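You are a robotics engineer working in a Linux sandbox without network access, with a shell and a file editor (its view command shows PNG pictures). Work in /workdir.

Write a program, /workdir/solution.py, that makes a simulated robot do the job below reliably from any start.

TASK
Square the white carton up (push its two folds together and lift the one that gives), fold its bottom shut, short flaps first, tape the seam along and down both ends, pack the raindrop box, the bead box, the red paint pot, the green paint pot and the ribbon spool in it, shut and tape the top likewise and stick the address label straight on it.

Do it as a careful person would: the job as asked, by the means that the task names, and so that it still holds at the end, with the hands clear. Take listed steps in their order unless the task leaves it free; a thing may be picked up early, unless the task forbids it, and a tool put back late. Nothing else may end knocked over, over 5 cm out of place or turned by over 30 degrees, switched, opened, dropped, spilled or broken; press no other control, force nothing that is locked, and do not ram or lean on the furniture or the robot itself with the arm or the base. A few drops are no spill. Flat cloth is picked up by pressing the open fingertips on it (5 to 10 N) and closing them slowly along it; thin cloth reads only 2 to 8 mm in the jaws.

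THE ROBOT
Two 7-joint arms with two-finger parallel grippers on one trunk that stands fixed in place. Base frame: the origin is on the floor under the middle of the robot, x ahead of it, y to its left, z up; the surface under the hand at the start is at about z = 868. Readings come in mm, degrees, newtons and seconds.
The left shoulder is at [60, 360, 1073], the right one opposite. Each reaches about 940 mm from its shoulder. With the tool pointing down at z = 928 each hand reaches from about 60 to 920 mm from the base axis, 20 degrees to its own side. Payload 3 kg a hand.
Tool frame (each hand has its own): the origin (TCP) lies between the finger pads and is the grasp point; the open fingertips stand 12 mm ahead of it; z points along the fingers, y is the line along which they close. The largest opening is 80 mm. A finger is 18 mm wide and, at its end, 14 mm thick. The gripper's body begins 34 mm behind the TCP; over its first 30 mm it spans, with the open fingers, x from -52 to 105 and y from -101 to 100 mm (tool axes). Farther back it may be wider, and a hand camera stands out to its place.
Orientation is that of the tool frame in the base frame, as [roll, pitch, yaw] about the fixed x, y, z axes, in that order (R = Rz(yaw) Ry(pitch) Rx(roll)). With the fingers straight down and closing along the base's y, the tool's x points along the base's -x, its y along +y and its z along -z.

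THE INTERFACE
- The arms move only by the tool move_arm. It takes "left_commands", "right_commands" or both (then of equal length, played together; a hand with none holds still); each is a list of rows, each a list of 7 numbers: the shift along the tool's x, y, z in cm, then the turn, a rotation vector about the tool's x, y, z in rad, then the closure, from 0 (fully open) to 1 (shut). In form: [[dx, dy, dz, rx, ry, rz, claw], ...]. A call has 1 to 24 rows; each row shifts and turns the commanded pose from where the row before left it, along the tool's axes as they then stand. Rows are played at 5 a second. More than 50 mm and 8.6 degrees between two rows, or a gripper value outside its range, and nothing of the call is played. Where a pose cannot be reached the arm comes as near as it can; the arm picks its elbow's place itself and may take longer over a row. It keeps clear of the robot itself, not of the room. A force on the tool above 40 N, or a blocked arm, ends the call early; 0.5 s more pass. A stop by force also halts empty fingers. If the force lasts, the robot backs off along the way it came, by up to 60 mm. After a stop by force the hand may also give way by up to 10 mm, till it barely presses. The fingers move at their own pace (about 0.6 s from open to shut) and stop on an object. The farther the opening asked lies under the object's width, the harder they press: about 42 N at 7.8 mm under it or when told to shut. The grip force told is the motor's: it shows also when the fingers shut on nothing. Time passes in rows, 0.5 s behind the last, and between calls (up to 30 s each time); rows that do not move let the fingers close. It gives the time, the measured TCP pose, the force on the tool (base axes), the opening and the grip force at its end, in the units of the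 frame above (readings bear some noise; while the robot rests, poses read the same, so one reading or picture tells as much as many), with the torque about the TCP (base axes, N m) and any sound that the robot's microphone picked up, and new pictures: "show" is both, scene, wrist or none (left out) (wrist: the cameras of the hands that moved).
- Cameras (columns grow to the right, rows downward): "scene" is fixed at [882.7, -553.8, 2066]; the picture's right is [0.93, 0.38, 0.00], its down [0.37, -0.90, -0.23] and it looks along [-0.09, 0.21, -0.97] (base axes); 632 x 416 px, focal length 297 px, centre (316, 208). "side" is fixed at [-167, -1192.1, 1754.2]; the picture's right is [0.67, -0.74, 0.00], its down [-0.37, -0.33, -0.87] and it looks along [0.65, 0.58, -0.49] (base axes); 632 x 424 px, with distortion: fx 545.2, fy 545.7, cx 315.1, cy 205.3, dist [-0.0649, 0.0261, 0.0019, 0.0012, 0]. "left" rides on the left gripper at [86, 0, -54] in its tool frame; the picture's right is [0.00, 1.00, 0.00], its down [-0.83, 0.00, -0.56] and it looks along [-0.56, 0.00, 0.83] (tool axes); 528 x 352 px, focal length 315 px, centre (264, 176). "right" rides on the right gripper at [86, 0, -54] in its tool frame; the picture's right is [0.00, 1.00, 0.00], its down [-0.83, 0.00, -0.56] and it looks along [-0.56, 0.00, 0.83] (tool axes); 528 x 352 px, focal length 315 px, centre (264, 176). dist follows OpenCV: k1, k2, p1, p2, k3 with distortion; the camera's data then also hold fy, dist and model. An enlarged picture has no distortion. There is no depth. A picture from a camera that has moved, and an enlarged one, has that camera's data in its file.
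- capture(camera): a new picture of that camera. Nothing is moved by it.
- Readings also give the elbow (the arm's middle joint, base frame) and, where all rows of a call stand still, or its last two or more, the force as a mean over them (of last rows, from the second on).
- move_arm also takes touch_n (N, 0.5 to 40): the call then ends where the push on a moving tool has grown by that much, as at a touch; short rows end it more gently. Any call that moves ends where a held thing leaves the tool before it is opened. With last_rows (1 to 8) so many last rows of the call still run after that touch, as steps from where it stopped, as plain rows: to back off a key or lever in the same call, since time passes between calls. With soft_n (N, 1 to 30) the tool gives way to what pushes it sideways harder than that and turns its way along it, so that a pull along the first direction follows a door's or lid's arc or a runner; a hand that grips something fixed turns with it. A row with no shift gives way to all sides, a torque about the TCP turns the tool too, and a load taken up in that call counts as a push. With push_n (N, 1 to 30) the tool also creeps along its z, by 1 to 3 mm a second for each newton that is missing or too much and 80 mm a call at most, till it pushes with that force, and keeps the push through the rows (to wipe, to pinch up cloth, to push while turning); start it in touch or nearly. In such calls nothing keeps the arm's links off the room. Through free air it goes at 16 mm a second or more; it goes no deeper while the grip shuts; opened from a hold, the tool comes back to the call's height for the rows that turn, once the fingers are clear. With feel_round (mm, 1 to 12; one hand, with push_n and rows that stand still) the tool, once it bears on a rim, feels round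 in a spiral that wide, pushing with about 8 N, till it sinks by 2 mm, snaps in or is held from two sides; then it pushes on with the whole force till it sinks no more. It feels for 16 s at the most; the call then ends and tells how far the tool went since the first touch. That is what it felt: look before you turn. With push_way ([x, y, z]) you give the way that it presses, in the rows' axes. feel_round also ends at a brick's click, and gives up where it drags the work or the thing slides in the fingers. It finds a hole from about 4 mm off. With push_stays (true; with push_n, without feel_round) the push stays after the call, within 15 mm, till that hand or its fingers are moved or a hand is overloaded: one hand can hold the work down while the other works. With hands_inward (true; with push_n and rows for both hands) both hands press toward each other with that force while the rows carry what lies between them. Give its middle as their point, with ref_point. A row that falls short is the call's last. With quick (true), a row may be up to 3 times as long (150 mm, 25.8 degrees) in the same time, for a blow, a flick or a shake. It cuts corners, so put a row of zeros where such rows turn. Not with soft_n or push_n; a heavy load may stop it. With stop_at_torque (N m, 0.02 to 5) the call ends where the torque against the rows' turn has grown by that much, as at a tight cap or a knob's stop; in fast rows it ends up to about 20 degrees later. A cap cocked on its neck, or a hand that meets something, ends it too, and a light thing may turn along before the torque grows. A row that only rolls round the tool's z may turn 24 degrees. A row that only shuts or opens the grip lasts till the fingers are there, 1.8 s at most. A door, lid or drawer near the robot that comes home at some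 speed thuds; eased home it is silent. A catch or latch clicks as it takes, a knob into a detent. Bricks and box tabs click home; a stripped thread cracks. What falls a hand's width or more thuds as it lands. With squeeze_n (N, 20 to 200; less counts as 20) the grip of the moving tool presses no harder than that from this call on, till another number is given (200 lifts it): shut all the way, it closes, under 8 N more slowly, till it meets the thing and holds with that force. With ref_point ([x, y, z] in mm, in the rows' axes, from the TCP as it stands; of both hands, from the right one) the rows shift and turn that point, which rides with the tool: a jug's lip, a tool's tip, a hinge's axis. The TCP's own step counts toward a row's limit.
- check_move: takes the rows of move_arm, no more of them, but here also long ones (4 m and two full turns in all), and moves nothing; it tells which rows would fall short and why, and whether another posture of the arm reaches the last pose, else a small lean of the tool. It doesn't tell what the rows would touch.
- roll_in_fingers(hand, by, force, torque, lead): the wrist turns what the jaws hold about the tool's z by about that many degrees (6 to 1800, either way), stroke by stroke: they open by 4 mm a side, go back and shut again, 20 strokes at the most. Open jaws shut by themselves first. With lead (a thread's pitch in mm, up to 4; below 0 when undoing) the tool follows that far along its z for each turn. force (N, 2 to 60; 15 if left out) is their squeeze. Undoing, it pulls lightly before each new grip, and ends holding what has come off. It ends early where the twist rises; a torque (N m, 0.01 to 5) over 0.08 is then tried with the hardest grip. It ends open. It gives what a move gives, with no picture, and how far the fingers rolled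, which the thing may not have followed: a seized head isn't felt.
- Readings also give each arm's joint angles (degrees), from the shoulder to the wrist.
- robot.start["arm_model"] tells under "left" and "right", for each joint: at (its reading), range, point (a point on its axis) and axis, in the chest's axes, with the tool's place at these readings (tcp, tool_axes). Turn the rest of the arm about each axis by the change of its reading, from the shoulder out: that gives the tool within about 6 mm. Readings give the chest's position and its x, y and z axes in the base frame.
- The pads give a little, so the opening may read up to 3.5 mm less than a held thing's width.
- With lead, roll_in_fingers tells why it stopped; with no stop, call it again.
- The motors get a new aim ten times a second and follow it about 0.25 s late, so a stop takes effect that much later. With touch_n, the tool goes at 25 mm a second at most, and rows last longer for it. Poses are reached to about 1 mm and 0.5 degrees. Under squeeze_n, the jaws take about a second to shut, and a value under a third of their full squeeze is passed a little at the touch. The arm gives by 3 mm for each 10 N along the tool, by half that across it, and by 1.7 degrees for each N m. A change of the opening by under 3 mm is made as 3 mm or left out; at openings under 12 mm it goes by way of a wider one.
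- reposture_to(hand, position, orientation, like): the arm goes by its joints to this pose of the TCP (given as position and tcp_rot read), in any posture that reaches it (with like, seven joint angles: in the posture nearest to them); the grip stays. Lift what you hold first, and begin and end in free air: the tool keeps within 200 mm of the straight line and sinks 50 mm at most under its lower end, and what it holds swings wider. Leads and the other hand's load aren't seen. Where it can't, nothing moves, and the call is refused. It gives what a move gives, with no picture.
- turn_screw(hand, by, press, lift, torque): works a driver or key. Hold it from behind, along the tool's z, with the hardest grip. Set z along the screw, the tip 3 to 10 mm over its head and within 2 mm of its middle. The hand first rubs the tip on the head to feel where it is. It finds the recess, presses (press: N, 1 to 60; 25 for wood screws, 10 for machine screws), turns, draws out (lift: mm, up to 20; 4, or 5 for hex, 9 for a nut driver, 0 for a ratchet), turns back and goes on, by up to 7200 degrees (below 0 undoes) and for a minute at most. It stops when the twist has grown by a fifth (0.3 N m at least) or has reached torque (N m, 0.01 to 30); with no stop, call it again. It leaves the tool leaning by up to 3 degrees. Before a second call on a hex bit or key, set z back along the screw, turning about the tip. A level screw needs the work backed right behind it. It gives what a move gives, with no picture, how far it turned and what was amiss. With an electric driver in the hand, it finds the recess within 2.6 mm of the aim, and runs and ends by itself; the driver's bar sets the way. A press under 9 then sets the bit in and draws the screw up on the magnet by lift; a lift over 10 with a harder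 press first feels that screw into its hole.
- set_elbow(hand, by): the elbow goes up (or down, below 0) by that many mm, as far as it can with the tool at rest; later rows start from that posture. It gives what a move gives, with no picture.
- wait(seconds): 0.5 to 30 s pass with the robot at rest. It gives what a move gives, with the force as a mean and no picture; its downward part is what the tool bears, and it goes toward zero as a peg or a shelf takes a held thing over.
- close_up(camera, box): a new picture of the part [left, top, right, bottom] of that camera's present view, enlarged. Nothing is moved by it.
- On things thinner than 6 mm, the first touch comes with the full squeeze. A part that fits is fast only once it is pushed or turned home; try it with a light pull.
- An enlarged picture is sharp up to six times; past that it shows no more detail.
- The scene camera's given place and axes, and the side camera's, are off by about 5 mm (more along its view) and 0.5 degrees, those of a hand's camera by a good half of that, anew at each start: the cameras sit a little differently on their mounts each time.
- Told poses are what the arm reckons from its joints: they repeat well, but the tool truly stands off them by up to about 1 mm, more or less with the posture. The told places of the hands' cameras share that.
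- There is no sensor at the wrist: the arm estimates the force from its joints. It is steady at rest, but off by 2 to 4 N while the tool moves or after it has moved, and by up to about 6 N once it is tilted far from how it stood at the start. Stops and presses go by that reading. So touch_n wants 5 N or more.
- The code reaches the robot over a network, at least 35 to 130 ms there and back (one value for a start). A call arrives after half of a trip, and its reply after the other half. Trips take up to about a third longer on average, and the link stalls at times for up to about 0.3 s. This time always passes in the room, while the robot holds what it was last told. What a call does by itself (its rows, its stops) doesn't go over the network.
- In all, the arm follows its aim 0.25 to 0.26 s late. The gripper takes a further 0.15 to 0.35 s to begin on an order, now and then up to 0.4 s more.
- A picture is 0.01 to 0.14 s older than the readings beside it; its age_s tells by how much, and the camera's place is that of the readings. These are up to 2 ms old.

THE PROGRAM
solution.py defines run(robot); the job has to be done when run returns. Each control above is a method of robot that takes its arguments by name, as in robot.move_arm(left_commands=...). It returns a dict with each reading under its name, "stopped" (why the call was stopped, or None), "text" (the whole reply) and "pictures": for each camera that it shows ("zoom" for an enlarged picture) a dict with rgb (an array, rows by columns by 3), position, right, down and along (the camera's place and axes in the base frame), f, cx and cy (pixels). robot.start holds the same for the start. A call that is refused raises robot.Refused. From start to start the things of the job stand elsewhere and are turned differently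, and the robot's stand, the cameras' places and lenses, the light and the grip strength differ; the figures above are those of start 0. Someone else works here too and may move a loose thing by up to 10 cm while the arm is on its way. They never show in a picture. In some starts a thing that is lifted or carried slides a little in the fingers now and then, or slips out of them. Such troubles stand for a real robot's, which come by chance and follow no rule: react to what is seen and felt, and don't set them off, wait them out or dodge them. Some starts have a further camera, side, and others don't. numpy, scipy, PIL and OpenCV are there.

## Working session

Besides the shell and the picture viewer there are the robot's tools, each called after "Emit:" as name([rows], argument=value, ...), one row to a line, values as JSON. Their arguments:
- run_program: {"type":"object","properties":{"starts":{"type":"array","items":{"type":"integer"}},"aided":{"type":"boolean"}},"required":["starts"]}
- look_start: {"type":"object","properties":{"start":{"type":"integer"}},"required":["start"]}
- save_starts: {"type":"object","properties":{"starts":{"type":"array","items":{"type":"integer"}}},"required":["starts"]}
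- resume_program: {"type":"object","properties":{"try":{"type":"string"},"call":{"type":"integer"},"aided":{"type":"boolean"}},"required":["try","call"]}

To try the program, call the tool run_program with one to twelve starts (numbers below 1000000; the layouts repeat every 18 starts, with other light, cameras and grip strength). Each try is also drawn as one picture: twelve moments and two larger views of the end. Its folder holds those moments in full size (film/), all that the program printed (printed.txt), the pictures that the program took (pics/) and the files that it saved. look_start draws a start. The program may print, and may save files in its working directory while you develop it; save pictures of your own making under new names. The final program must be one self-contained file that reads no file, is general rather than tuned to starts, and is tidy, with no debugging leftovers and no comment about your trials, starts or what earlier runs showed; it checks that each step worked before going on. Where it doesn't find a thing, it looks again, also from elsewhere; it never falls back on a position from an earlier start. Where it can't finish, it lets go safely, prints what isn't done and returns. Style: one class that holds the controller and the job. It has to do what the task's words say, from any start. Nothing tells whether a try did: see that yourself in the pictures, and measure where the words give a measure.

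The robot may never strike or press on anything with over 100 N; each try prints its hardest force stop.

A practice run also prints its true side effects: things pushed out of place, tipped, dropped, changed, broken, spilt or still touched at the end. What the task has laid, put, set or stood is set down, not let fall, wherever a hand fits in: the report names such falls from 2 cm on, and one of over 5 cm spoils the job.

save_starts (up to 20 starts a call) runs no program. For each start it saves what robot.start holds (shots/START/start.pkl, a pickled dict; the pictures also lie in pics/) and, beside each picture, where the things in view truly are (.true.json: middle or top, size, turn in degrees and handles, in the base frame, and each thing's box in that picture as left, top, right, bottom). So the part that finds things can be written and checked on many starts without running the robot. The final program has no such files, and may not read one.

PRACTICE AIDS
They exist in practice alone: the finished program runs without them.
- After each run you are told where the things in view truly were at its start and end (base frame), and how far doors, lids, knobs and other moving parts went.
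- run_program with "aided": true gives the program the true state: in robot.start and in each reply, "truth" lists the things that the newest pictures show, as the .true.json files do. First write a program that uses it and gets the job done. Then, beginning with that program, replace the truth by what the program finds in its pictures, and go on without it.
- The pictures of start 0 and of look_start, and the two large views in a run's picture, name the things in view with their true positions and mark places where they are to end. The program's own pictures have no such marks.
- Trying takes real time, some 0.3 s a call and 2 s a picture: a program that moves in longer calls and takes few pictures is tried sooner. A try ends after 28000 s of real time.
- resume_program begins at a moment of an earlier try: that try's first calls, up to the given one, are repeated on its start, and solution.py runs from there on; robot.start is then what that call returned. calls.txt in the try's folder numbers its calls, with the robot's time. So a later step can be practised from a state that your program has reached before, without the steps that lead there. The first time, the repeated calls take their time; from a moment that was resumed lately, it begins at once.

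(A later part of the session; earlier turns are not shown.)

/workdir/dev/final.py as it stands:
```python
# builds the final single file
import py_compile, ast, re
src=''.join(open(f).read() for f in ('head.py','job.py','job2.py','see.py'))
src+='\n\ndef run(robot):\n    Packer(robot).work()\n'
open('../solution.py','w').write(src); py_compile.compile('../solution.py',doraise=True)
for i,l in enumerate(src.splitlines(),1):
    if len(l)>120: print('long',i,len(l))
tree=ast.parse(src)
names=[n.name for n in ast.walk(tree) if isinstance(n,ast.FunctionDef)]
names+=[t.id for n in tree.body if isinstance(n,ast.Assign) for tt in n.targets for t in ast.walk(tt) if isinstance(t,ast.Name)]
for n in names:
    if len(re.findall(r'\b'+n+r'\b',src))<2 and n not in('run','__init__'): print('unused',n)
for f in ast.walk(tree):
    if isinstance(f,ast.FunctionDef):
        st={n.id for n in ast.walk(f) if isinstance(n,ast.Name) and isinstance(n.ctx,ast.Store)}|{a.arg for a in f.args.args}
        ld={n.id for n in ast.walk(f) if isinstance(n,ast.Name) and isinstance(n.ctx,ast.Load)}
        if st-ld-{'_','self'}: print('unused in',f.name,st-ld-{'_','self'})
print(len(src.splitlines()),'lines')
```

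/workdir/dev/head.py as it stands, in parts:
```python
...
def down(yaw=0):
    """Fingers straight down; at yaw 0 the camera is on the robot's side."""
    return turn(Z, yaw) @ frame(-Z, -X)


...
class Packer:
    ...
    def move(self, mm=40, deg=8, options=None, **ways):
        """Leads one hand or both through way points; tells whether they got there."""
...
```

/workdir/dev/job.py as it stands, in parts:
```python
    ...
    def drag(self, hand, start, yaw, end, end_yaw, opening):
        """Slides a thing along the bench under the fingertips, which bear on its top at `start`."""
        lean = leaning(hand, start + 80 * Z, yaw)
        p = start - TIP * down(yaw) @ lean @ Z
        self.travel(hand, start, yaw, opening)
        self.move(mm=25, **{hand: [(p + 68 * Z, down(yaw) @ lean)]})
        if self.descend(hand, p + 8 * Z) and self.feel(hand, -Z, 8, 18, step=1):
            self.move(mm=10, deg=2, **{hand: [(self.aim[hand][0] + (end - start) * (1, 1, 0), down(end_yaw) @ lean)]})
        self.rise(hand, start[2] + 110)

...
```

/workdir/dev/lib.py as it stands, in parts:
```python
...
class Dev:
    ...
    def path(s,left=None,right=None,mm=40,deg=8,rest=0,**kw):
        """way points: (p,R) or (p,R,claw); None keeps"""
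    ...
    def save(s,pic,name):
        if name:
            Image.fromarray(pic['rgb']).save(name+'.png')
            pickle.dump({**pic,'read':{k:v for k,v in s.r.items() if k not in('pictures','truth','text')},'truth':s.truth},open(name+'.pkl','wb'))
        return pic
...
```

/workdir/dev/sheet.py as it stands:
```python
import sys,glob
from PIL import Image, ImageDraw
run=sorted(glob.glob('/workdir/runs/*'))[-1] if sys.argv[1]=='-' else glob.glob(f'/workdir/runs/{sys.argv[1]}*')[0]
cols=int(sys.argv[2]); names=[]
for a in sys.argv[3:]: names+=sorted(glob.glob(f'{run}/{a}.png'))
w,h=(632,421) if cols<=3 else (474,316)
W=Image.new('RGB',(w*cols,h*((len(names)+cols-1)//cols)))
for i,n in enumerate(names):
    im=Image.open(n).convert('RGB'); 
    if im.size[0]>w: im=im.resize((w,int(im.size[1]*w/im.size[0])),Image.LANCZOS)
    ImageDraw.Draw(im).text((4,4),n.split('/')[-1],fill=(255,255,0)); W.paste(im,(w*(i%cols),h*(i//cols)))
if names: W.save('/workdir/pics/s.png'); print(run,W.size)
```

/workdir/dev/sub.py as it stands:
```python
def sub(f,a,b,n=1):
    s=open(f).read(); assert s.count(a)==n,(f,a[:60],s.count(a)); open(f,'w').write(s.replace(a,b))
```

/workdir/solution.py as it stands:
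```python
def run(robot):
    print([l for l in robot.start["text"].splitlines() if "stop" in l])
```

View /workdir/pics/s1.png

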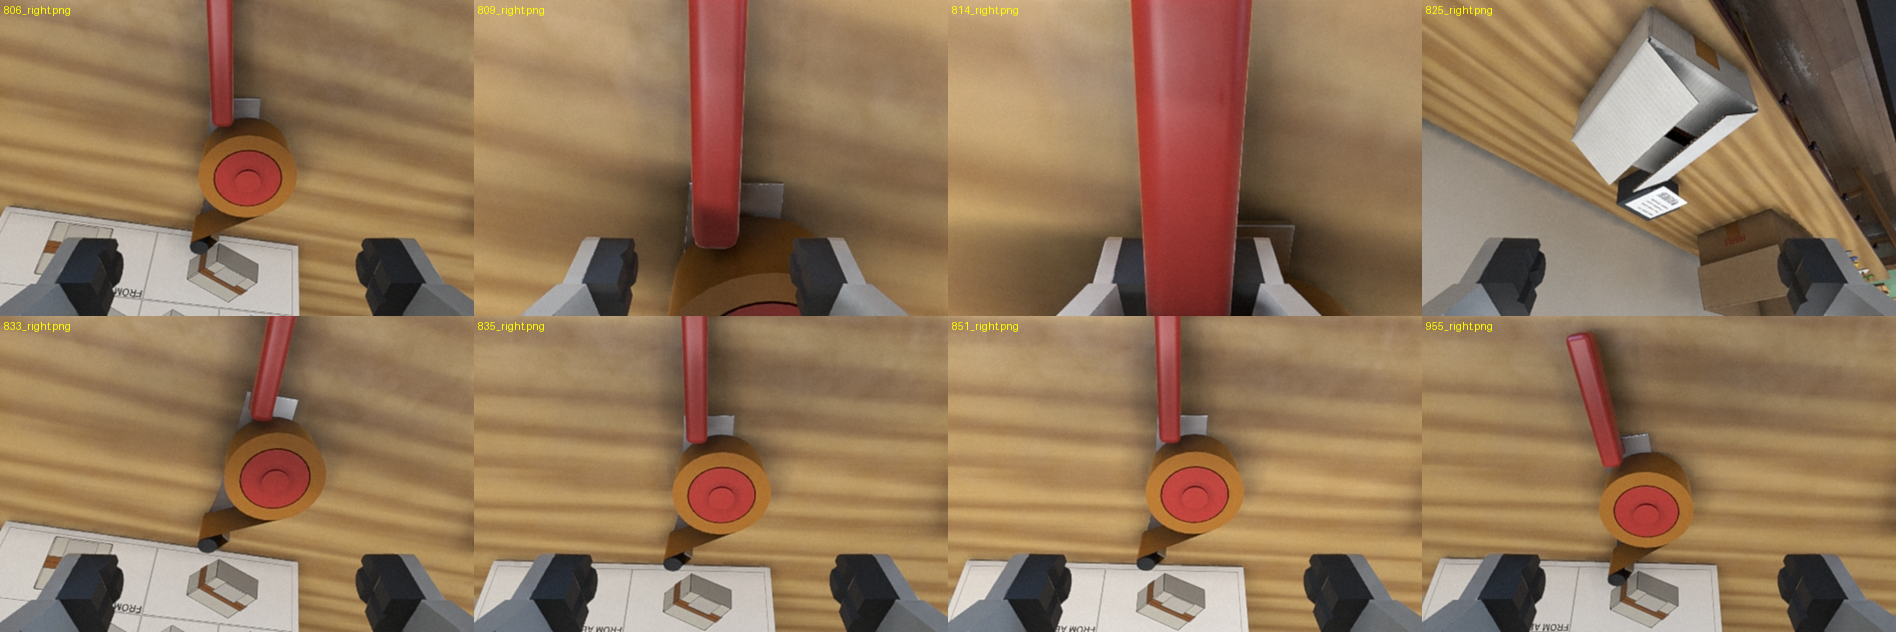

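```bash
cd /workdir/dev; python3 - <<'EOF'
import json,glob,os
for r,lo,hi in (('118_start9008',522,547),('118_start9008',56,83),('118_start9008',83,105),('118_start9008',109,137),('118_start9008',28,50)):
    L=open(f'/workdir/runs/{r}/calls.txt').read().splitlines()
    caps=[int(l.split()[0]) for l in L if 'capture' in l]
    P=sorted(int(os.path.basename(f).split('_')[0]) for f in glob.glob(f'/workdir/runs/{r}/pics/*.json') if not os.path.basename(f).startswith('000'))
    m=dict(zip(P,caps)); T=[0]+[float(l.split()[1]) for l in L]
    print(r,' '.join(f'{k}:{T[k]-T[k-1]:.1f}' for k in range(m[lo],m[hi]+1)))
EOF
python3 sheet.py 118_start9008 4 'pics/522_left' 'pics/543_left' 'pics/547_left' 'pics/569_left'
```

```text
118_start9008 473:0.1 474:3.9 475:1.8 476:2.8 477:0.8 478:0.7 479:0.8 480:0.7 481:0.8 482:0.7 483:0.8 484:1.5 485:0.7 486:0.8 487:0.7 488:0.9 489:1.9 490:1.8 491:3.3 492:1.8 493:0.0 494:1.9 495:1.0 496:1.1 497:0.0
118_start9008 47:0.0 48:1.5 49:2.2 50:0.7 51:3.0 52:0.7 53:0.8 54:0.7 55:0.8 56:0.7 57:0.8 58:0.7 59:0.8 60:0.7 61:0.7 62:0.8 63:0.7 64:0.8 65:0.7 66:1.2 67:1.7 68:2.2 69:1.1 70:0.1
118_start9008 70:0.1 71:0.8 72:3.0 73:1.7 74:1.2 75:3.9 76:2.2 77:1.7 78:3.0 79:0.7 80:0.8 81:0.7 82:0.7 83:0.8 84:0.7 85:1.6 86:1.7 87:2.2 88:0.0
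118_start9008 91:0.1 92:0.0 93:4.6 94:2.5 95:0.9 96:3.0 97:0.8 98:0.7 99:0.7 100:0.8 101:0.7 102:0.8 103:0.7 104:0.8 105:0.7 106:0.8 107:0.7 108:0.8 109:0.7 110:2.6 111:1.7 112:2.4 113:1.3 114:5.3 115:0.0
118_start9008 24:0.1 25:0.9 26:2.9 27:1.8 28:1.1 29:3.4 30:2.2 31:0.9 32:2.9 33:0.7 34:0.8 35:0.7 36:0.8 37:0.7 38:0.8 39:1.7 40:1.8 41:2.1 42:0.1
/workdir/runs/118_start9008 (1896, 316)
```

View /workdir/pics/s.png

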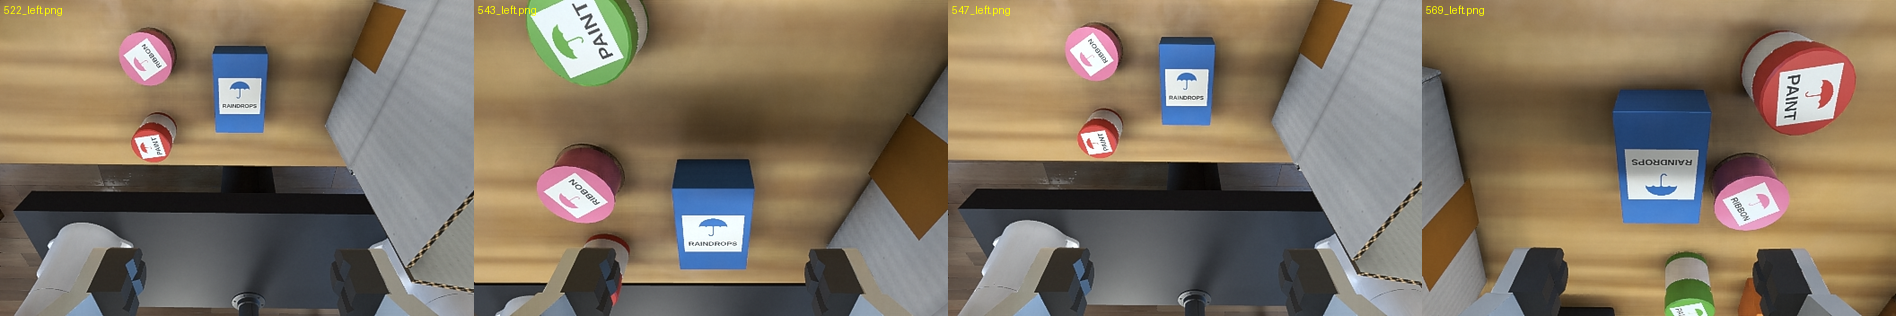

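```bash
cd /workdir/dev; cat > e26.py <<'EOF'
from sub import sub
sub('job.py','''            self.move(mm=10, deg=2, **{hand: [(self.aim[hand][0] + (end - start) * (1, 1, 0), down(end_yaw) @ lean)]})
''','''            goal = self.aim[hand][0] + (end - start) * (1, 1, 0), down(end_yaw) @ lean
            self.move(mm=3, deg=1, options={"touch_n": 22}, **{hand: [goal]})
''')
sub('job.py','''"""Slides a thing along the bench under the fingertips, which bear on its top at `start`."""''','''"""Slides a thing slowly along the bench under the fingertips, which bear on its top at `start`."""''')
EOF
python3 e26.py; python3 final.py; python3 - <<'EOF'
from PIL import Image,ImageDraw
names=['118_start9014/pics/764_right','118_start9014/pics/778_right','118_start9014/pics/853_left','118_start9014/pics/854_right','118_start9016/pics/815_right','118_start9016/pics/833_right','118_start9016/pics/909_left','118_start9016/pics/910_right']
W=Image.new('RGB',(474*4,316*2))
for i,n in enumerate(names):
    im=Image.open(f'/workdir/runs/{n}.png').convert('RGB').resize((474,316)); ImageDraw.Draw(im).text((3,3),n,fill=(255,255,0)); W.paste(im,(474*(i%4),316*(i//4)))
W.save('/workdir/pics/s.png')
EOF
```

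```text
1673 lines
```

View /workdir/pics/s.png

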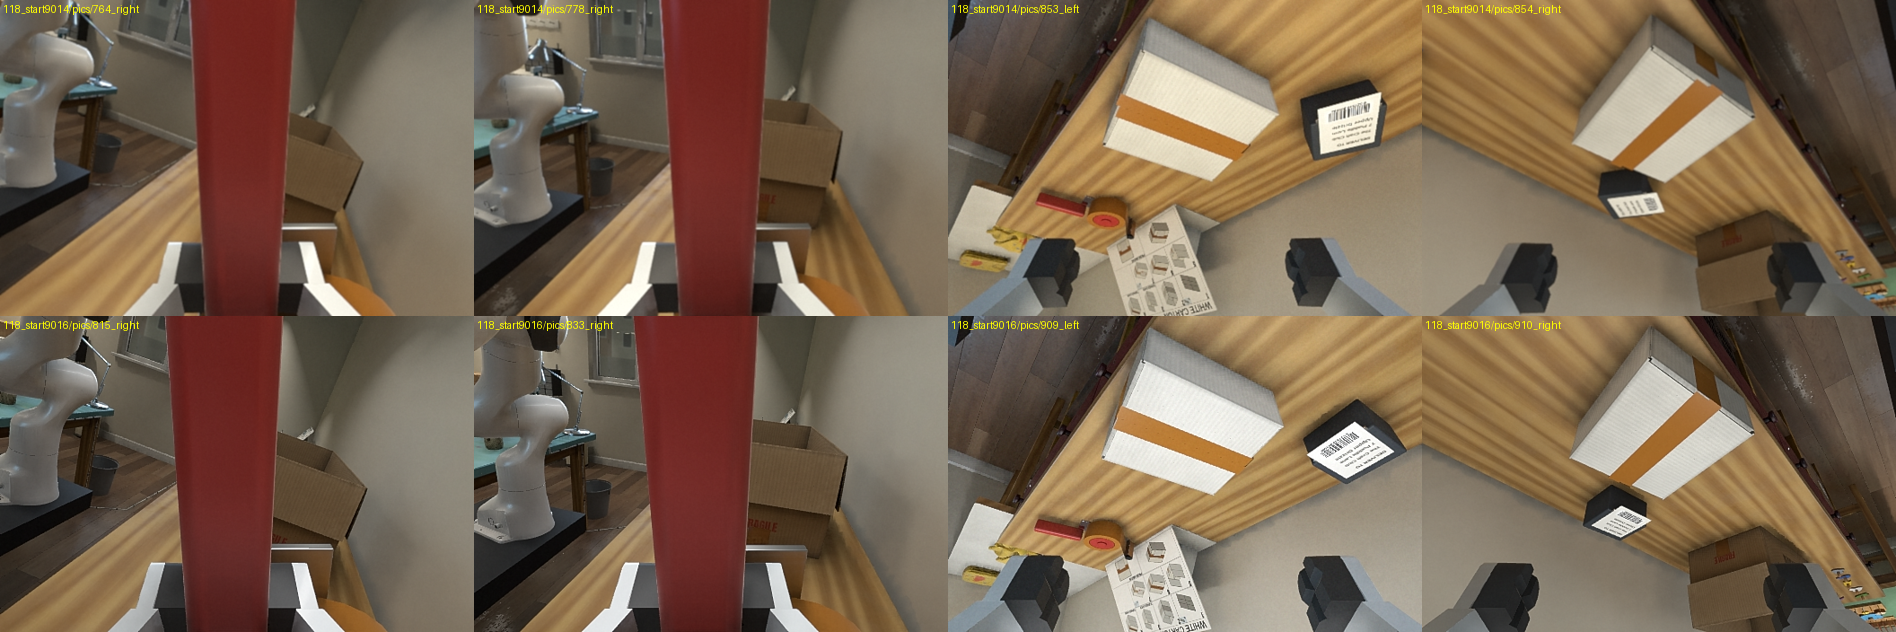

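```bash
cd /workdir/dev; cp head.py job.py job2.py see.py bak/; cp ../solution.py bak/solution_123.py; diff bak/solution_118.py ../solution.py
```

```text
545c545
<         """Slides a thing along the bench under the fingertips, which bear on its top at `start`."""
---
>         """Slides a thing slowly along the bench under the fingertips, which bear on its top at `start`."""
551c551,552
<             self.move(mm=10, deg=2, **{hand: [(self.aim[hand][0] + (end - start) * (1, 1, 0), down(end_yaw) @ lean)]})
---
>             goal = self.aim[hand][0] + (end - start) * (1, 1, 0), down(end_yaw) @ lean
>             self.move(mm=3, deg=1, options={"touch_n": 22}, **{hand: [goal]})
```

Emit:
run_program(starts=[10008,10009,10011,10012,10014,10016,10017,10018,10020,10023,10024,10025])

```text
start 10008: the program ran to its end; ended at 1524 s after 925 calls; force stops 0; side effects: none; picture: runs/123_start10008/film.png
truly, at the start (base frame, mm): white carton middle [710.0, -180.0, 870.0], turned -90.0 degrees; raindrop box middle [727.0, -8.0, 884.0], turned -114.0 degrees; white carton inside top [670.0, -180.0, 971.0], turned -90.0 degrees; bead box middle [681.0, 227.0, 885.0], turned -100.0 degrees; red paint pot middle [606.0, 247.0, 890.0], turned -168.0 degrees; green paint pot middle [767.0, 183.0, 890.0], turned 91.0 degrees; ribbon spool middle [631.0, -23.0, 881.0], turned -124.0 degrees; address label middle [858.0, 50.0, 943.0], turned -90.0 degrees; white carton left bottom flap middle [618.0, -165.0, 877.0], turned to 0.0 degrees (shut 90.0, open 0.0); white carton front bottom flap middle [614.0, -180.0, 870.0], turned to 0.0 degrees (shut 90.0, open 0.0); white carton left wall middle [710.0, -165.0, 877.0], turned to 2.0 degrees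 (shut 90.0, open 0.0); white carton back bottom flap middle [614.0, -380.0, 881.0], turned to 0.0 degrees (shut 90.0, open 0.0); white carton right bottom flap middle [617.0, -395.0, 873.0], turned to -0.0 degrees (shut 90.0, open 0.0); white carton back wall middle [710.0, -380.0, 881.0], turned to 178.0 degrees (shut 90.0, open 0.0); white carton left top flap middle [802.0, -165.0, 877.0], turned to 0.0 degrees (shut 90.0, open 0.0)
truly, at the end (base frame, mm): white carton middle [614.0, -39.0, 915.0], turned 9.0 degrees; raindrop box middle [639.0, -193.0, 891.0], turned -171.0 degrees; white carton inside top [630.0, -140.0, 876.0], turned 9.0 degrees; bead box middle [619.0, -68.0, 893.0], turned 99.0 degrees; red paint pot middle [655.0, -124.0, 898.0], turned -83.0 degrees; ribbon spool middle [637.0, -179.0, 920.0], turned -165.0 degrees; address label middle [616.0, -91.0, 963.0], turned -81.0 degrees
truly, parts that move: white carton left bottom flap turns from 90 (shut) to 0 (open) degrees: 0 at the start, 0 to 107.5 on the way, 89.8 at the end; white carton front bottom flap turns from 90 (shut) to 0 (open) degrees: 0 at the start, -23.9 to 90.2 on the way, 90 at the end; white carton left wall turns from 90 (shut) to 0 (open) degrees: 2 at the start, 2 to 104.7 on the way, 88.8 at the end; white carton back bottom flap turns from 90 (shut) to 0 (open) degrees: 0 at the start, -23.5 to 90.2 on the way, 90 at the end; white carton right bottom flap turns from 90 (shut) to 0 (open) degrees: -0 at the start, -0 to 106.3 on the way, 89.8 at the end; white carton back wall turns from 90 (shut) to 0 (open) degrees: 178 at the start, 75.3 to 178 on the way, 91.2 at the end; white carton left top flap turns from 90 (shut) to 0 (open) degrees: 0 at the start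, 0 to 103.2 on the way, 89.8 at the end; white carton front top flap turns from 90 (shut) to 0 (open) degrees: 0 at the start, -17.4 to 90.2 on the way, 90 at the end
The carton is packed, taped and labelled.

start 10009: the program ran to its end; ended at 1371 s after 873 calls; force stops 0; side effects: none; picture: runs/123_start10009/film.png
truly, at the start (base frame, mm): white carton middle [610.0, -237.0, 870.0], turned -89.0 degrees; raindrop box middle [635.0, 225.0, 884.0], turned -89.0 degrees; white carton inside top [571.0, -238.0, 971.0], turned -89.0 degrees; bead box middle [565.0, 88.0, 885.0], turned 86.0 degrees; red paint pot middle [813.0, -143.0, 890.0], turned -177.0 degrees; green paint pot middle [663.0, 37.0, 890.0], turned 67.0 degrees; ribbon spool middle [628.0, -52.0, 881.0], turned -79.0 degrees; address label middle [765.0, 21.0, 943.0], turned -98.0 degrees; white carton left bottom flap middle [518.0, -224.0, 877.0], turned to 0.0 degrees (shut 90.0, open 0.0); white carton front bottom flap middle [514.0, -239.0, 870.0], turned to 0.0 degrees (shut 90.0, open 0.0); label feeder middle [787.0, 18.0, 905.0], turned -98.0 degrees; white carton left wall middle [610.0, -222.0, 877.0], turned to 2.0 degrees (shut 90.0, open 0.0); white carton back bottom flap middle [518.0, -439.0, 881.0], turned to 0.0 degrees (shut 90.0, open 0.0); white carton right bottom flap middle [522.0, -454.0, 873.0], turned to -0.0 degrees (shut 90.0, open 0.0); white carton back wall middle [615.0, -437.0, 881.0], turned to 178.0 degrees (shut 90.0, open 0.0); white carton left top flap middle [702.0, -220.0, 877.0], turned to 0.0 degrees (shut 90.0, open 0.0)
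truly, at the end (base frame, mm): white carton middle [548.0, -94.0, 915.0], turned 13.0 degrees; raindrop box middle [587.0, -251.0, 891.0], turned -167.0 degrees; white carton inside top [571.0, -194.0, 876.0], turned 13.0 degrees; bead box middle [557.0, -124.0, 893.0], turned -77.0 degrees; red paint pot middle [596.0, -178.0, 898.0], turned -70.0 degrees; green paint pot middle [546.0, -191.0, 898.0], turned 44.0 degrees; ribbon spool middle [582.0, -234.0, 920.0], turned -117.0 degrees; address label middle [561.0, -145.0, 963.0], turned -77.0 degrees; white carton left top flap middle [507.0, -208.0, 957.0], turned to 89.8 degrees (shut 90.0, open 0.0); white carton back top flap middle [584.0, -243.0, 961.0], turned to 89.7 degrees (shut 90.0, open 0.0); white carton left wall middle [458.0, -220.0, 915.0], turned to 89.6 degrees (shut 90.0, open 0.0); white carton back wall middle [596.0, -293.0, 915.0], turned to 90.4 degrees (shut 90.0, open 0.0); open cardboard box middle [717.0, 528.0, 988.0], turned -87.0 degrees; red tape gun middle [613.0, -626.0, 897.0], turned 14.0 degrees
truly, parts that move: white carton left bottom flap turns from 90 (shut) to 0 (open) degrees: 0 at the start, 0 to 107.4 on the way, 89.8 at the end; white carton front bottom flap turns from 90 (shut) to 0 (open) degrees: 0 at the start, -24.1 to 90.2 on the way, 90 at the end; white carton left wall turns from 90 (shut) to 0 (open) degrees: 2 at the start, 2 to 104.8 on the way, 89.6 at the end; white carton back bottom flap turns from 90 (shut) to 0 (open) degrees: 0 at the start, -23.5 to 90.2 on the way, 90 at the end; white carton right bottom flap turns from 90 (shut) to 0 (open) degrees: -0 at the start, -0 to 106.3 on the way, 89.8 at the end; white carton back wall turns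 from 90 (shut) to 0 (open) degrees: 178 at the start, 75.2 to 178 on the way, 90.4 at the end; white carton left top flap turns from 90 (shut) to 0 (open) degrees: 0 at the start, -0.2 to 103.2 on the way, 89.8 at the end; white carton front top flap turns from 90 (shut) to 0 (open) degrees: 0 at the start, -17.1 to 90.2 on the way, 90 at the end
The carton is packed, taped and labelled.

start 10011: the program ran to its end; ended at 1493 s after 898 calls; force stops 0; side effects: none; picture: runs/123_start10011/film.png
truly, at the start (base frame, mm): raindrop box middle [646.0, -61.0, 884.0], turned -24.0 degrees; white carton inside top [571.0, -243.0, 971.0], turned -93.0 degrees; bead box middle [727.0, 40.0, 885.0], turned -145.0 degrees; red paint pot middle [523.0, -16.0, 890.0], turned -58.0 degrees; green paint pot middle [520.0, 229.0, 890.0], turned -169.0 degrees; ribbon spool middle [517.0, 145.0, 881.0], turned -143.0 degrees; address label middle [816.0, -88.0, 943.0], turned -86.0 degrees; white carton back bottom flap middle [504.0, -440.0, 881.0], turned to 0.0 degrees (shut 90.0, open 0.0); white carton right bottom flap middle [507.0, -455.0, 873.0], turned to -0.0 degrees (shut 90.0, open 0.0); white carton back wall middle [600.0, -445.0, 881.0], turned to 178.0 degrees (shut 90.0, open 0.0); white carton left bottom flap middle [519.0, -225.0, 877.0], turned to 0.0 degrees (shut 90.0, open 0.0); white carton front bottom flap middle [514.0, -240.0, 870.0], turned to 0.0 degrees (shut 90.0, open 0.0); white carton right wall middle [599.0, -460.0, 873.0], turned to 2.0 degrees (shut 90.0, open 0.0); white carton left wall middle [611.0, -230.0, 877.0], turned to 2.0 degrees (shut 90.0, open 0.0); white carton back top flap middle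 [696.0, -450.0, 881.0], turned to 0.0 degrees (shut 90.0, open 0.0); white carton left top flap middle [703.0, -235.0, 877.0], turned to 0.0 degrees (shut 90.0, open 0.0)
truly, at the end (base frame, mm): white carton middle [488.0, -164.0, 915.0], turned 17.0 degrees; raindrop box middle [533.0, -315.0, 891.0], turned 16.0 degrees; white carton inside top [517.0, -261.0, 876.0], turned 17.0 degrees; bead box middle [497.0, -192.0, 893.0], turned -74.0 degrees; red paint pot middle [540.0, -245.0, 898.0], turned 82.0 degrees; green paint pot middle [488.0, -259.0, 898.0], turned -88.0 degrees; ribbon spool middle [529.0, -299.0, 920.0], turned 144.0 degrees; address label middle [500.0, -217.0, 963.0], turned -73.0 degrees; white carton left top flap middle [456.0, -278.0, 957.0], turned to 89.8 degrees (shut 90.0, open 0.0); white carton back top flap middle [537.0, -309.0, 961.0], turned to 89.7 degrees (shut 90.0, open 0.0); white carton left wall middle [408.0, -294.0, 915.0], turned to 88.4 degrees (shut 90.0, open 0.0); white carton back wall middle [552.0, -357.0, 915.0], turned to 91.6 degrees (shut 90.0, open 0.0); white carton front top flap middle [503.0, -212.0, 961.0], turned to 90.0 degrees (shut 90.0, open 0.0); white carton right top flap middle [584.0, -243.0, 957.0], turned to 89.8 degrees (shut 90.0, open 0.0); white carton left bottom flap middle [456.0, -278.0, 873.0], turned to 89.8 degrees (shut 90.0, open 0.0); open cardboard box middle [717.0, 528.0, 988.0], turned -87.0 degrees
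truly, parts that move: white carton back bottom flap turns from 90 (shut) to 0 (open) degrees: 0 at the start, -21.7 to 90.2 on the way, 90 at the end; white carton right bottom flap turns from 90 (shut) to 0 (open) degrees: -0 at the start, -1.5 to 105.9 on the way, 89.8 at the end; white carton back wall turns from 90 (shut) to 0 (open) degrees: 178 at the start, 76.8 to 178 on the way, 91.6 at the end; white carton left bottom flap turns from 90 (shut) to 0 (open) degrees: 0 at the start, -1 to 107.3 on the way, 89.8 at the end; white carton front bottom flap turns from 90 (shut) to 0 (open) degrees: 0 at the start, -21.1 to 90.2 on the way, 90 at the end; white carton right wall turns from 90 (shut) to 0 (open) degrees: 2 at the start, 2 to 103.2 on the way, 88.4 at the end; white carton left wall turns from 90 (shut) to 0 (open) degrees: 2 at the start, 2 to 103.2 on the way, 88.4 at the end; white carton back top flap turns from 90 (shut) to 0 (open) degrees: 0 at the start, -18 to 90.2 on the way, 89.7 at the end
The carton is packed, taped and labelled.

start 10012: the program ran to its end; ended at 1459 s after 910 calls; force stops 0; side effects: none; picture: runs/123_start10012/film.png
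truly, at the start (base frame, mm): white carton middle [543.0, -219.0, 870.0], turned -70.0 degrees; raindrop box middle [488.0, 1.0, 884.0], turned 112.0 degrees; white carton inside top [506.0, -233.0, 971.0], turned -70.0 degrees; bead box middle [730.0, 78.0, 885.0], turned -44.0 degrees; red paint pot middle [597.0, -11.0, 890.0], turned 131.0 degrees; green paint pot middle [773.0, -174.0, 890.0], turned -84.0 degrees; ribbon spool middle [619.0, 100.0, 881.0], turned -98.0 degrees; address label middle [754.0, -50.0, 943.0], turned -90.0 degrees; white carton back wall middle [613.0, -407.0, 881.0], turned to 178.0 degrees (shut 90.0, open 0.0); white carton back bottom flap middle [523.0, -440.0, 881.0], turned to 0.0 degrees (shut 90.0, open 0.0); white carton left wall middle [538.0, -205.0, 877.0], turned to 2.0 degrees (shut 90.0, open 0.0); white carton left bottom flap middle [452.0, -237.0, 877.0], turned to 0.0 degrees (shut 90.0, open 0.0); white carton right bottom flap middle [532.0, -453.0, 873.0], turned to -0.0 degrees (shut 90.0, open 0.0); white carton front bottom flap middle [453.0, -253.0, 870.0], turned to 0.0 degrees (shut 90.0, open 0.0); white carton back top flap middle [704.0, -373.0, 881.0], turned to 0.0 degrees (shut 90.0, open 0.0); white carton left top flap middle [625.0, -173.0, 877.0], turned to 0.0 degrees (shut 90.0, open 0.0)
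truly, at the end (base frame, mm): white carton middle [525.0, -146.0, 915.0], turned 11.0 degrees; raindrop box middle [561.0, -298.0, 891.0], turned -168.0 degrees; white carton inside top [545.0, -245.0, 876.0], turned 11.0 degrees; red paint pot middle [573.0, -229.0, 898.0], turned -52.0 degrees; green paint pot middle [523.0, -240.0, 898.0], turned -27.0 degrees; ribbon spool middle [556.0, -283.0, 920.0], turned -176.0 degrees; address label middle [536.0, -196.0, 963.0], turned -78.0 degrees; white carton left top flap middle [483.0, -256.0, 957.0], turned to 89.8 degrees (shut 90.0, open 0.0); white carton back top flap middle [561.0, -294.0, 961.0], turned to 89.7 degrees (shut 90.0, open 0.0); white carton left wall middle [434.0, -268.0, 915.0], turned to 88.2 degrees (shut 90.0, open 0.0); white carton back wall middle [571.0, -344.0, 915.0], turned to 91.8 degrees (shut 90.0, open 0.0); white carton front top flap middle [535.0, -195.0, 961.0], turned to 90.0 degrees (shut 90.0, open 0.0); open cardboard box middle [717.0, 478.0, 988.0], turned -87.0 degrees; white carton left bottom flap middle [483.0, -256.0, 873.0], turned to 89.8 degrees (shut 90.0, open 0.0); white carton right top flap middle [613.0, -233.0, 957.0], turned to 89.8 degrees (shut 90.0, open 0.0); white carton back bottom flap middle [561.0, -294.0, 870.0], turned to 90.0 degrees (shut 90.0, open 0.0)
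truly, parts that move: white carton back wall turns from 90 (shut) to 0 (open) degrees: 178 at the start, 77.3 to 178 on the way, 91.8 at the end; white carton back bottom flap turns from 90 (shut) to 0 (open) degrees: 0 at the start, -21.9 to 90.2 on the way, 90 at the end; white carton left wall turns from 90 (shut) to 0 (open) degrees: 2 at the start, 2 to 102.7 on the way, 88.2 at the end; white carton left bottom flap turns from 90 (shut) to 0 (open) degrees: 0 at the start, -1.2 to 106.4 on the way, 89.8 at the end; white carton right bottom flap turns from 90 (shut) to 0 (open) degrees: -0 at the start, -1.5 to 106.4 on the way, 89.8 at the end; white carton front bottom flap turns from 90 (shut) to 0 (open) degrees: 0 at the start, -20.4 to 90.2 on the way, 90 at the end; white carton back top flap turns from 90 (shut) to 0 (open) degrees: 0 at the start, -17.4 to 90.2 on the way, 89.7 at the end; white carton left top flap turns from 90 (shut) to 0 (open) degrees: 0 at the start, 0 to 103.2 on the way, 89.8 at the end
The carton is packed, taped and labelled.

start 10014: the program ran to its end; ended at 1348 s after 858 calls; force stops 0; side effects: none; picture: runs/123_start10014/film.png
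truly, at the start (base frame, mm): white carton middle [501.0, -162.0, 870.0], turned -83.0 degrees; raindrop box middle [562.0, 49.0, 884.0], turned 16.0 degrees; white carton inside top [462.0, -167.0, 971.0], turned -83.0 degrees; bead box middle [624.0, 167.0, 885.0], turned 13.0 degrees; red paint pot middle [436.0, 92.0, 890.0], turned -82.0 degrees; green paint pot middle [586.0, 300.0, 890.0], turned -89.0 degrees; ribbon spool middle [449.0, 185.0, 881.0], turned 75.0 degrees; address label middle [749.0, 120.0, 943.0], turned -64.0 degrees; white carton left wall middle [500.0, -147.0, 877.0], turned to 2.0 degrees (shut 90.0, open 0.0); white carton left bottom flap middle [408.0, -158.0, 877.0], turned to 0.0 degrees (shut 90.0, open 0.0); white carton front bottom flap middle [406.0, -174.0, 870.0], turned to 0.0 degrees (shut 90.0, open 0.0); white carton left top flap middle [591.0, -136.0, 877.0], turned to 0.0 degrees (shut 90.0, open 0.0); white carton front top flap middle [597.0, -150.0, 870.0], turned to 0.0 degrees (shut 90.0, open 0.0); white carton back wall middle [525.0, -360.0, 881.0], turned to 178.0 degrees (shut 90.0, open 0.0); white carton back bottom flap middle [430.0, -372.0, 881.0], turned to 0.0 degrees (shut 90.0, open 0.0); white carton right wall middle [527.0, -376.0, 873.0], turned to 2.0 degrees (shut 90.0, open 0.0)
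truly, at the end (base frame, mm): white carton middle [520.0, -49.0, 915.0], turned 16.0 degrees; raindrop box middle [568.0, -200.0, 891.0], turned 16.0 degrees; white carton inside top [548.0, -147.0, 876.0], turned 16.0 degrees; bead box middle [532.0, -74.0, 893.0], turned 106.0 degrees; red paint pot middle [575.0, -127.0, 898.0], turned -21.0 degrees; green paint pot middle [524.0, -141.0, 898.0], turned 62.0 degrees; ribbon spool middle [564.0, -184.0, 920.0], turned 1.0 degrees; address label middle [537.0, -96.0, 963.0], turned -74.0 degrees; red tape gun middle [561.0, -542.0, 897.0], turned 9.0 degrees; open cardboard box middle [667.0, 628.0, 988.0], turned -87.0 degrees; white carton left top flap middle [487.0, -163.0, 957.0], turned to 89.8 degrees (shut 90.0, open 0.0); white carton back top flap middle [568.0, -194.0, 961.0], turned to 89.8 degrees (shut 90.0, open 0.0); white carton left wall middle [439.0, -178.0, 915.0], turned to 88.2 degrees (shut 90.0, open 0.0); white carton back wall middle [582.0, -243.0, 915.0], turned to 91.8 degrees (shut 90.0, open 0.0)
truly, parts that move: white carton left wall turns from 90 (shut) to 0 (open) degrees: 2 at the start, 2 to 103.7 on the way, 88.2 at the end; white carton left bottom flap turns from 90 (shut) to 0 (open) degrees: 0 at the start, 0 to 108.6 on the way, 89.8 at the end; white carton front bottom flap turns from 90 (shut) to 0 (open) degrees: 0 at the start, -23.1 to 90.2 on the way, 90 at the end; white carton left top flap turns from 90 (shut) to 0 (open) degrees: 0 at the start, 0 to 103.1 on the way, 89.8 at the end; white carton front top flap turns from 90 (shut) to 0 (open) degrees: 0 at the start, -18.1 to 90.2 on the way, 90 at the end; white carton back wall turns from 90 (shut)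 to 0 (open) degrees: 178 at the start, 76.3 to 178 on the way, 91.8 at the end; white carton back bottom flap turns from 90 (shut) to 0 (open) degrees: 0 at the start, -23.9 to 90.2 on the way, 90 at the end; white carton right wall turns from 90 (shut) to 0 (open) degrees: 2 at the start, 2 to 103.7 on the way, 88.2 at the end
The carton is packed, taped and labelled.

start 10016: the program ran to its end; ended at 1403 s after 894 calls; force stops 0; side effects: none; picture: runs/123_start10016/film.png
truly, at the start (base frame, mm): white carton middle [560.0, -280.0, 870.0], turned -90.0 degrees; raindrop box middle [450.0, 10.0, 884.0], turned -150.0 degrees; white carton inside top [520.0, -280.0, 971.0], turned -90.0 degrees; bead box middle [606.0, -15.0, 885.0], turned -148.0 degrees; red paint pot middle [426.0, 121.0, 890.0], turned 10.0 degrees; green paint pot middle [607.0, 82.0, 890.0], turned 20.0 degrees; ribbon spool middle [508.0, 117.0, 881.0], turned 32.0 degrees; address label middle [708.0, -50.0, 943.0], turned -90.0 degrees; white carton back bottom flap middle [464.0, -480.0, 881.0], turned to 0.0 degrees (shut 90.0, open 0.0); white carton back wall middle [560.0, -480.0, 881.0], turned to 178.0 degrees (shut 90.0, open 0.0); white carton left bottom flap middle [468.0, -265.0, 877.0], turned to 0.0 degrees (shut 90.0, open 0.0); white carton right bottom flap middle [467.0, -495.0, 873.0], turned to -0.0 degrees (shut 90.0, open 0.0); white carton front bottom flap middle [464.0, -280.0, 870.0], turned to 0.0 degrees (shut 90.0, open 0.0); white carton left wall middle [560.0, -265.0, 877.0], turned to 2.0 degrees (shut 90.0, open 0.0); white carton right wall middle [560.0, -495.0, 873.0], turned to 2.0 degrees (shut 90.0, open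 0.0); white carton back top flap middle [656.0, -480.0, 881.0], turned to 0.0 degrees (shut 90.0, open 0.0)
truly, at the end (base frame, mm): white carton middle [502.0, -165.0, 915.0], turned 14.0 degrees; raindrop box middle [544.0, -314.0, 891.0], turned 15.0 degrees; white carton inside top [527.0, -264.0, 876.0], turned 14.0 degrees; bead box middle [513.0, -190.0, 893.0], turned -76.0 degrees; red paint pot middle [554.0, -243.0, 898.0], turned 69.0 degrees; green paint pot middle [503.0, -255.0, 898.0], turned 168.0 degrees; ribbon spool middle [541.0, -300.0, 920.0], turned -44.0 degrees; address label middle [516.0, -213.0, 963.0], turned -75.0 degrees; white carton left top flap middle [466.0, -278.0, 957.0], turned to 89.8 degrees (shut 90.0, open 0.0); white carton back top flap middle [546.0, -312.0, 961.0], turned to 89.7 degrees (shut 90.0, open 0.0); white carton left wall middle [417.0, -292.0, 915.0], turned to 88.1 degrees (shut 90.0, open 0.0); white carton back wall middle [558.0, -361.0, 915.0], turned to 91.9 degrees (shut 90.0, open 0.0); open cardboard box middle [667.0, 478.0, 988.0], turned -87.0 degrees; white carton front top flap middle [515.0, -214.0, 961.0], turned to 90.0 degrees (shut 90.0, open 0.0); white carton right top flap middle [595.0, -248.0, 957.0], turned to 89.8 degrees (shut 90.0, open 0.0); white carton left bottom flap middle [466.0, -278.0, 873.0], turned to 89.8 degrees (shut 90.0, open 0.0)
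truly, parts that move: white carton back bottom flap turns from 90 (shut) to 0 (open) degrees: 0 at the start, -23.7 to 90.2 on the way, 90 at the end; white carton back wall turns from 90 (shut) to 0 (open) degrees: 178 at the start, 75.3 to 178 on the way, 91.9 at the end; white carton left bottom flap turns from 90 (shut) to 0 (open) degrees: 0 at the start, 0 to 106.8 on the way, 89.8 at the end; white carton right bottom flap turns from 90 (shut) to 0 (open) degrees: -0 at the start, -0.5 to 106.3 on the way, 89.8 at the end; white carton front bottom flap turns from 90 (shut) to 0 (open) degrees: 0 at the start, -23.4 to 90.2 on the way, 90 at the end; white carton left wall turns from 90 (shut) to 0 (open) degrees: 2 at the start, 2 to 104.7 on the way, 88.1 at the end; white carton right wall turns from 90 (shut) to 0 (open) degrees: 2 at the start, 2 to 104.7 on the way, 88.1 at the end; white carton back top flap turns from 90 (shut) to 0 (open) degrees: 0 at the start, -17.3 to 90.2 on the way, 89.7 at the end
The carton is packed, taped and labelled.

start 10017: the program ran to its end; ended at 644 s after 421 calls; force stops 1, the hardest at 40 N; side effects: none; picture: runs/123_start10017/film.png
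truly, at the start (base frame, mm): white carton middle [725.0, -197.0, 870.0], turned -104.0 degrees; raindrop box middle [730.0, 9.0, 884.0], turned 17.0 degrees; white carton inside top [687.0, -187.0, 971.0], turned -104.0 degrees; bead box middle [701.0, 164.0, 885.0], turned -5.0 degrees; red paint pot middle [647.0, 241.0, 890.0], turned 9.0 degrees; green paint pot middle [520.0, 59.0, 890.0], turned 46.0 degrees; ribbon spool middle [606.0, 117.0, 881.0], turned -147.0 degrees; address label middle [871.0, -29.0, 943.0], turned -88.0 degrees; white carton back bottom flap middle [582.0, -366.0, 881.0], turned to 0.0 degrees (shut 90.0, open 0.0); white carton left bottom flap middle [640.0, -159.0, 877.0], turned to 0.0 degrees (shut 90.0, open 0.0); white carton front bottom flap middle [632.0, -173.0, 870.0], turned to 0.0 degrees (shut 90.0, open 0.0); white carton right bottom flap middle [582.0, -382.0, 873.0], turned to -0.0 degrees (shut 90.0, open 0.0); white carton back wall middle [676.0, -390.0, 881.0], turned to 178.0 degrees (shut 90.0, open 0.0); white carton left wall middle [729.0, -182.0, 877.0], turned to 2.0 degrees (shut 90.0, open 0.0); white carton right wall middle [672.0, -405.0, 873.0], turned to 2.0 degrees (shut 90.0, open 0.0); white carton left top flap middle [819.0, -205.0, 877.0], turned to 0.0 degrees (shut 90.0, open 0.0)
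truly, at the end (base frame, mm): white carton middle [539.0, -85.0, 986.0], turned -78.0 degrees; raindrop box middle [518.0, 210.0, 884.0], turned 90.0 degrees; white carton inside top [522.0, -193.0, 990.0], turned -78.0 degrees; bead box middle [701.0, 164.0, 885.0], turned -5.0 degrees; red paint pot middle [647.0, 241.0, 890.0], turned 9.0 degrees; green paint pot middle [519.0, 90.0, 890.0], turned 46.0 degrees; ribbon spool middle [606.0, 117.0, 881.0], turned -147.0 degrees; address label middle [871.0, -29.0, 943.0], turned -88.0 degrees; white carton left bottom flap middle [519.0, -190.0, 1053.0], turned to 89.8 degrees (shut 90.0, open 0.0); white carton back bottom flap middle [526.0, -245.0, 985.0], turned to 89.8 degrees (shut 90.0, open 0.0); white carton left wall middle [560.0, -181.0, 1103.0], turned to 88.1 degrees (shut 90.0, open 0.0); white carton back wall middle [581.0, -285.0, 987.0], turned to 91.9 degrees (shut 90.0, open 0.0); white carton front bottom flap middle [505.0, -144.0, 988.0], turned to 90.0 degrees (shut 90.0, open 0.0); white carton left top flap middle [650.0, -162.0, 1103.0], turned to 0.0 degrees (shut 90.0, open 0.0); white carton back top flap middle [675.0, -264.0, 987.0], turned to 1.5 degrees (shut 90.0, open 0.0); white carton right bottom flap middle [520.0, -197.0, 920.0], turned to 89.8 degrees (shut 90.0, open 0.0)
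truly, parts that move: white carton back bottom flap turns from 90 (shut) to 0 (open) degrees: 0 at the start, -24.5 to 90.2 on the way, 89.8 at the end; white carton left bottom flap turns from 90 (shut) to 0 (open) degrees: 0 at the start, 0 to 106.9 on the way, 89.8 at the end; white carton front bottom flap turns from 90 (shut) to 0 (open) degrees: 0 at the start, -23.6 to 90.2 on the way, 90 at the end; white carton right bottom flap turns from 90 (shut) to 0 (open) degrees: -0 at the start, -0 to 107 on the way, 89.8 at the end; white carton back wall turns from 90 (shut) to 0 (open) degrees: 178 at the start, 75.7 to 178 on the way, 91.9 at the end; white carton left wall turns from 90 (shut) to 0 (open) degrees: 2 at the start, 2 to 104.3 on the way, 88.1 at the end; white carton right wall turns from 90 (shut) to 0 (open) degrees: 2 at the start, 2 to 104.3 on the way, 88.1 at the end; white carton left top flap turns from 90 (shut) to 0 (open) degrees: 0 at the start, 0 to 0.1 on the way, 0 at the end
Setback: stopped in row 6 (right hand): the force on the tool passed its limit at 40 N (the readings are from after the stop); the commanded pose is now the measured one
Not done: turn it over; pack the raindrop box; pack the bead box; pack the red paint pot; pack the green paint pot; pack the ribbon spool; fold its top shut; tape its top; stick the label on

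start 10018: the program ran to its end; ended at 1417 s after 876 calls; force stops 0; side effects: none; picture: runs/123_start10018/film.png
truly, at the start (base frame, mm): white carton middle [648.0, -262.0, 870.0], turned -92.0 degrees; raindrop box middle [709.0, -88.0, 884.0], turned 175.0 degrees; white carton inside top [608.0, -260.0, 971.0], turned -92.0 degrees; bead box middle [573.0, 106.0, 885.0], turned -63.0 degrees; red paint pot middle [564.0, -9.0, 890.0], turned -129.0 degrees; green paint pot middle [482.0, 127.0, 890.0], turned 12.0 degrees; ribbon spool middle [481.0, -61.0, 881.0], turned 162.0 degrees; address label middle [753.0, 78.0, 943.0], turned -62.0 degrees; white carton back bottom flap middle [544.0, -458.0, 881.0], turned to 0.0 degrees (shut 90.0, open 0.0); white carton right bottom flap middle [547.0, -473.0, 873.0], turned to -0.0 degrees (shut 90.0, open 0.0); white carton back wall middle [640.0, -461.0, 881.0], turned to 178.0 degrees (shut 90.0, open 0.0); white carton front bottom flap middle [552.0, -258.0, 870.0], turned to 0.0 degrees (shut 90.0, open 0.0); white carton left bottom flap middle [556.0, -243.0, 877.0], turned to 0.0 degrees (shut 90.0, open 0.0); white carton left wall middle [649.0, -247.0, 877.0], turned to 2.0 degrees (shut 90.0, open 0.0); white carton back top flap middle [737.0, -465.0, 881.0], turned to 0.0 degrees (shut 90.0, open 0.0); white carton left top flap middle [741.0, -250.0, 877.0], turned to 0.0 degrees (shut 90.0, open 0.0)
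truly, at the end (base frame, mm): white carton middle [551.0, -90.0, 915.0], turned 13.0 degrees; raindrop box middle [587.0, -246.0, 891.0], turned 13.0 degrees; white carton inside top [574.0, -189.0, 876.0], turned 13.0 degrees; bead box middle [558.0, -119.0, 893.0], turned 103.0 degrees; red paint pot middle [597.0, -174.0, 898.0], turned 69.0 degrees; green paint pot middle [546.0, -186.0, 898.0], turned 161.0 degrees; ribbon spool middle [582.0, -231.0, 920.0], turned -155.0 degrees; address label middle [565.0, -142.0, 963.0], turned -77.0 degrees; white carton left top flap middle [510.0, -204.0, 957.0], turned to 89.8 degrees (shut 90.0, open 0.0); white carton back top flap middle [587.0, -239.0, 961.0], turned to 89.7 degrees (shut 90.0, open 0.0); white carton left wall middle [461.0, -216.0, 915.0], turned to 89.7 degrees (shut 90.0, open 0.0); open cardboard box middle [717.0, 528.0, 988.0], turned -87.0 degrees; white carton back wall middle [598.0, -288.0, 915.0], turned to 90.3 degrees (shut 90.0, open 0.0)
truly, parts that move: white carton back bottom flap turns from 90 (shut) to 0 (open) degrees: 0 at the start, -24 to 90.2 on the way, 90 at the end; white carton right bottom flap turns from 90 (shut) to 0 (open) degrees: -0 at the start, -0.3 to 106.7 on the way, 89.8 at the end; white carton back wall turns from 90 (shut) to 0 (open) degrees: 178 at the start, 75.6 to 178 on the way, 90.3 at the end; white carton front bottom flap turns from 90 (shut) to 0 (open) degrees: 0 at the start, -24.4 to 90.2 on the way, 90 at the end; white carton left bottom flap turns from 90 (shut) to 0 (open) degrees: 0 at the start, 0 to 106.6 on the way, 89.8 at the end; white carton left wall turns from 90 (shut) to 0 (open) degrees: 2 at the start, 2 to 104.4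 on the way, 89.7 at the end; white carton back top flap turns from 90 (shut) to 0 (open) degrees: 0 at the start, -17.3 to 90.2 on the way, 89.7 at the end; white carton left top flap turns from 90 (shut) to 0 (open) degrees: 0 at the start, 0 to 103.2 on the way, 89.8 at the end
The carton is packed, taped and labelled.

start 10020: the program ran to its end; ended at 1705 s after 1046 calls; force stops 0; side effects: none; picture: runs/123_start10020/film.png
truly, at the start (base frame, mm): white carton middle [722.0, -260.0, 870.0], turned -100.0 degrees; raindrop box middle [717.0, 5.0, 884.0], turned 70.0 degrees; white carton inside top [683.0, -253.0, 971.0], turned -100.0 degrees; bead box middle [696.0, 186.0, 885.0], turned -41.0 degrees; red paint pot middle [579.0, -47.0, 890.0], turned -54.0 degrees; green paint pot middle [734.0, -83.0, 890.0], turned 150.0 degrees; ribbon spool middle [729.0, 99.0, 881.0], turned 3.0 degrees; address label middle [870.0, 48.0, 943.0], turned -79.0 degrees; white carton left bottom flap middle [633.0, -229.0, 877.0], turned to 0.0 degrees (shut 90.0, open 0.0); white carton front bottom flap middle [627.0, -243.0, 870.0], turned to 0.0 degrees (shut 90.0, open 0.0); white carton back bottom flap middle [593.0, -440.0, 881.0], turned to 0.0 degrees (shut 90.0, open 0.0); white carton left wall middle [725.0, -245.0, 877.0], turned to 2.0 degrees (shut 90.0, open 0.0); white carton right bottom flap middle [595.0, -456.0, 873.0], turned to -0.0 degrees (shut 90.0, open 0.0); white carton back wall middle [688.0, -457.0, 881.0], turned to 178.0 degrees (shut 90.0, open 0.0); white carton right wall middle [686.0, -472.0, 873.0], turned to 2.0 degrees (shut 90.0, open 0.0); white carton left top flap middle [816.0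, -260.0, 877.0], turned to 0.0 degrees (shut 90.0, open 0.0)
truly, at the end (base frame, mm): white carton middle [609.0, -75.0, 915.0], turned 7.0 degrees; raindrop box middle [633.0, -231.0, 891.0], turned -173.0 degrees; white carton inside top [622.0, -176.0, 876.0], turned 7.0 degrees; bead box middle [617.0, -102.0, 893.0], turned -82.0 degrees; red paint pot middle [651.0, -160.0, 898.0], turned 29.0 degrees; green paint pot middle [601.0, -169.0, 898.0], turned 38.0 degrees; ribbon spool middle [632.0, -215.0, 920.0], turned -10.0 degrees; address label middle [619.0, -125.0, 963.0], turned -83.0 degrees; white carton left top flap middle [559.0, -183.0, 957.0], turned to 89.8 degrees (shut 90.0, open 0.0); white carton left wall middle [509.0, -191.0, 915.0], turned to 88.5 degrees (shut 90.0, open 0.0); white carton back top flap middle [634.0, -226.0, 961.0], turned to 89.7 degrees (shut 90.0, open 0.0)
truly, parts that move: white carton left bottom flap turns from 90 (shut) to 0 (open) degrees: 0 at the start, 0 to 107 on the way, 89.8 at the end; white carton front bottom flap turns from 90 (shut) to 0 (open) degrees: 0 at the start, -22.4 to 90.2 on the way, 90 at the end; white carton back bottom flap turns from 90 (shut) to 0 (open) degrees: 0 at the start, -23.4 to 90.2 on the way, 90 at the end; white carton left wall turns from 90 (shut) to 0 (open) degrees: 2 at the start, 2 to 103.7 on the way, 88.5 at the end; white carton right bottom flap turns from 90 (shut) to 0 (open) degrees: -0 at the start, -0 to 106.8 on the way, 89.8 at the end; white carton back wall turns from 90 (shut) to 0 (open) degrees: 178 at the start, 76.3 to 178 on the way, 91.5 at the end; white carton right wall turns from 90 (shut) to 0 (open) degrees: 2 at the start, 2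 to 103.7 on the way, 88.5 at the end; white carton left top flap turns from 90 (shut) to 0 (open) degrees: 0 at the start, 0 to 103.1 on the way, 89.8 at the end
Setback: the green paint pot slipped out
The carton is packed, taped and labelled.

start 10023: the program ran to its end; ended at 1375 s after 860 calls; force stops 0; side effects: none; picture: runs/123_start10023/film.png
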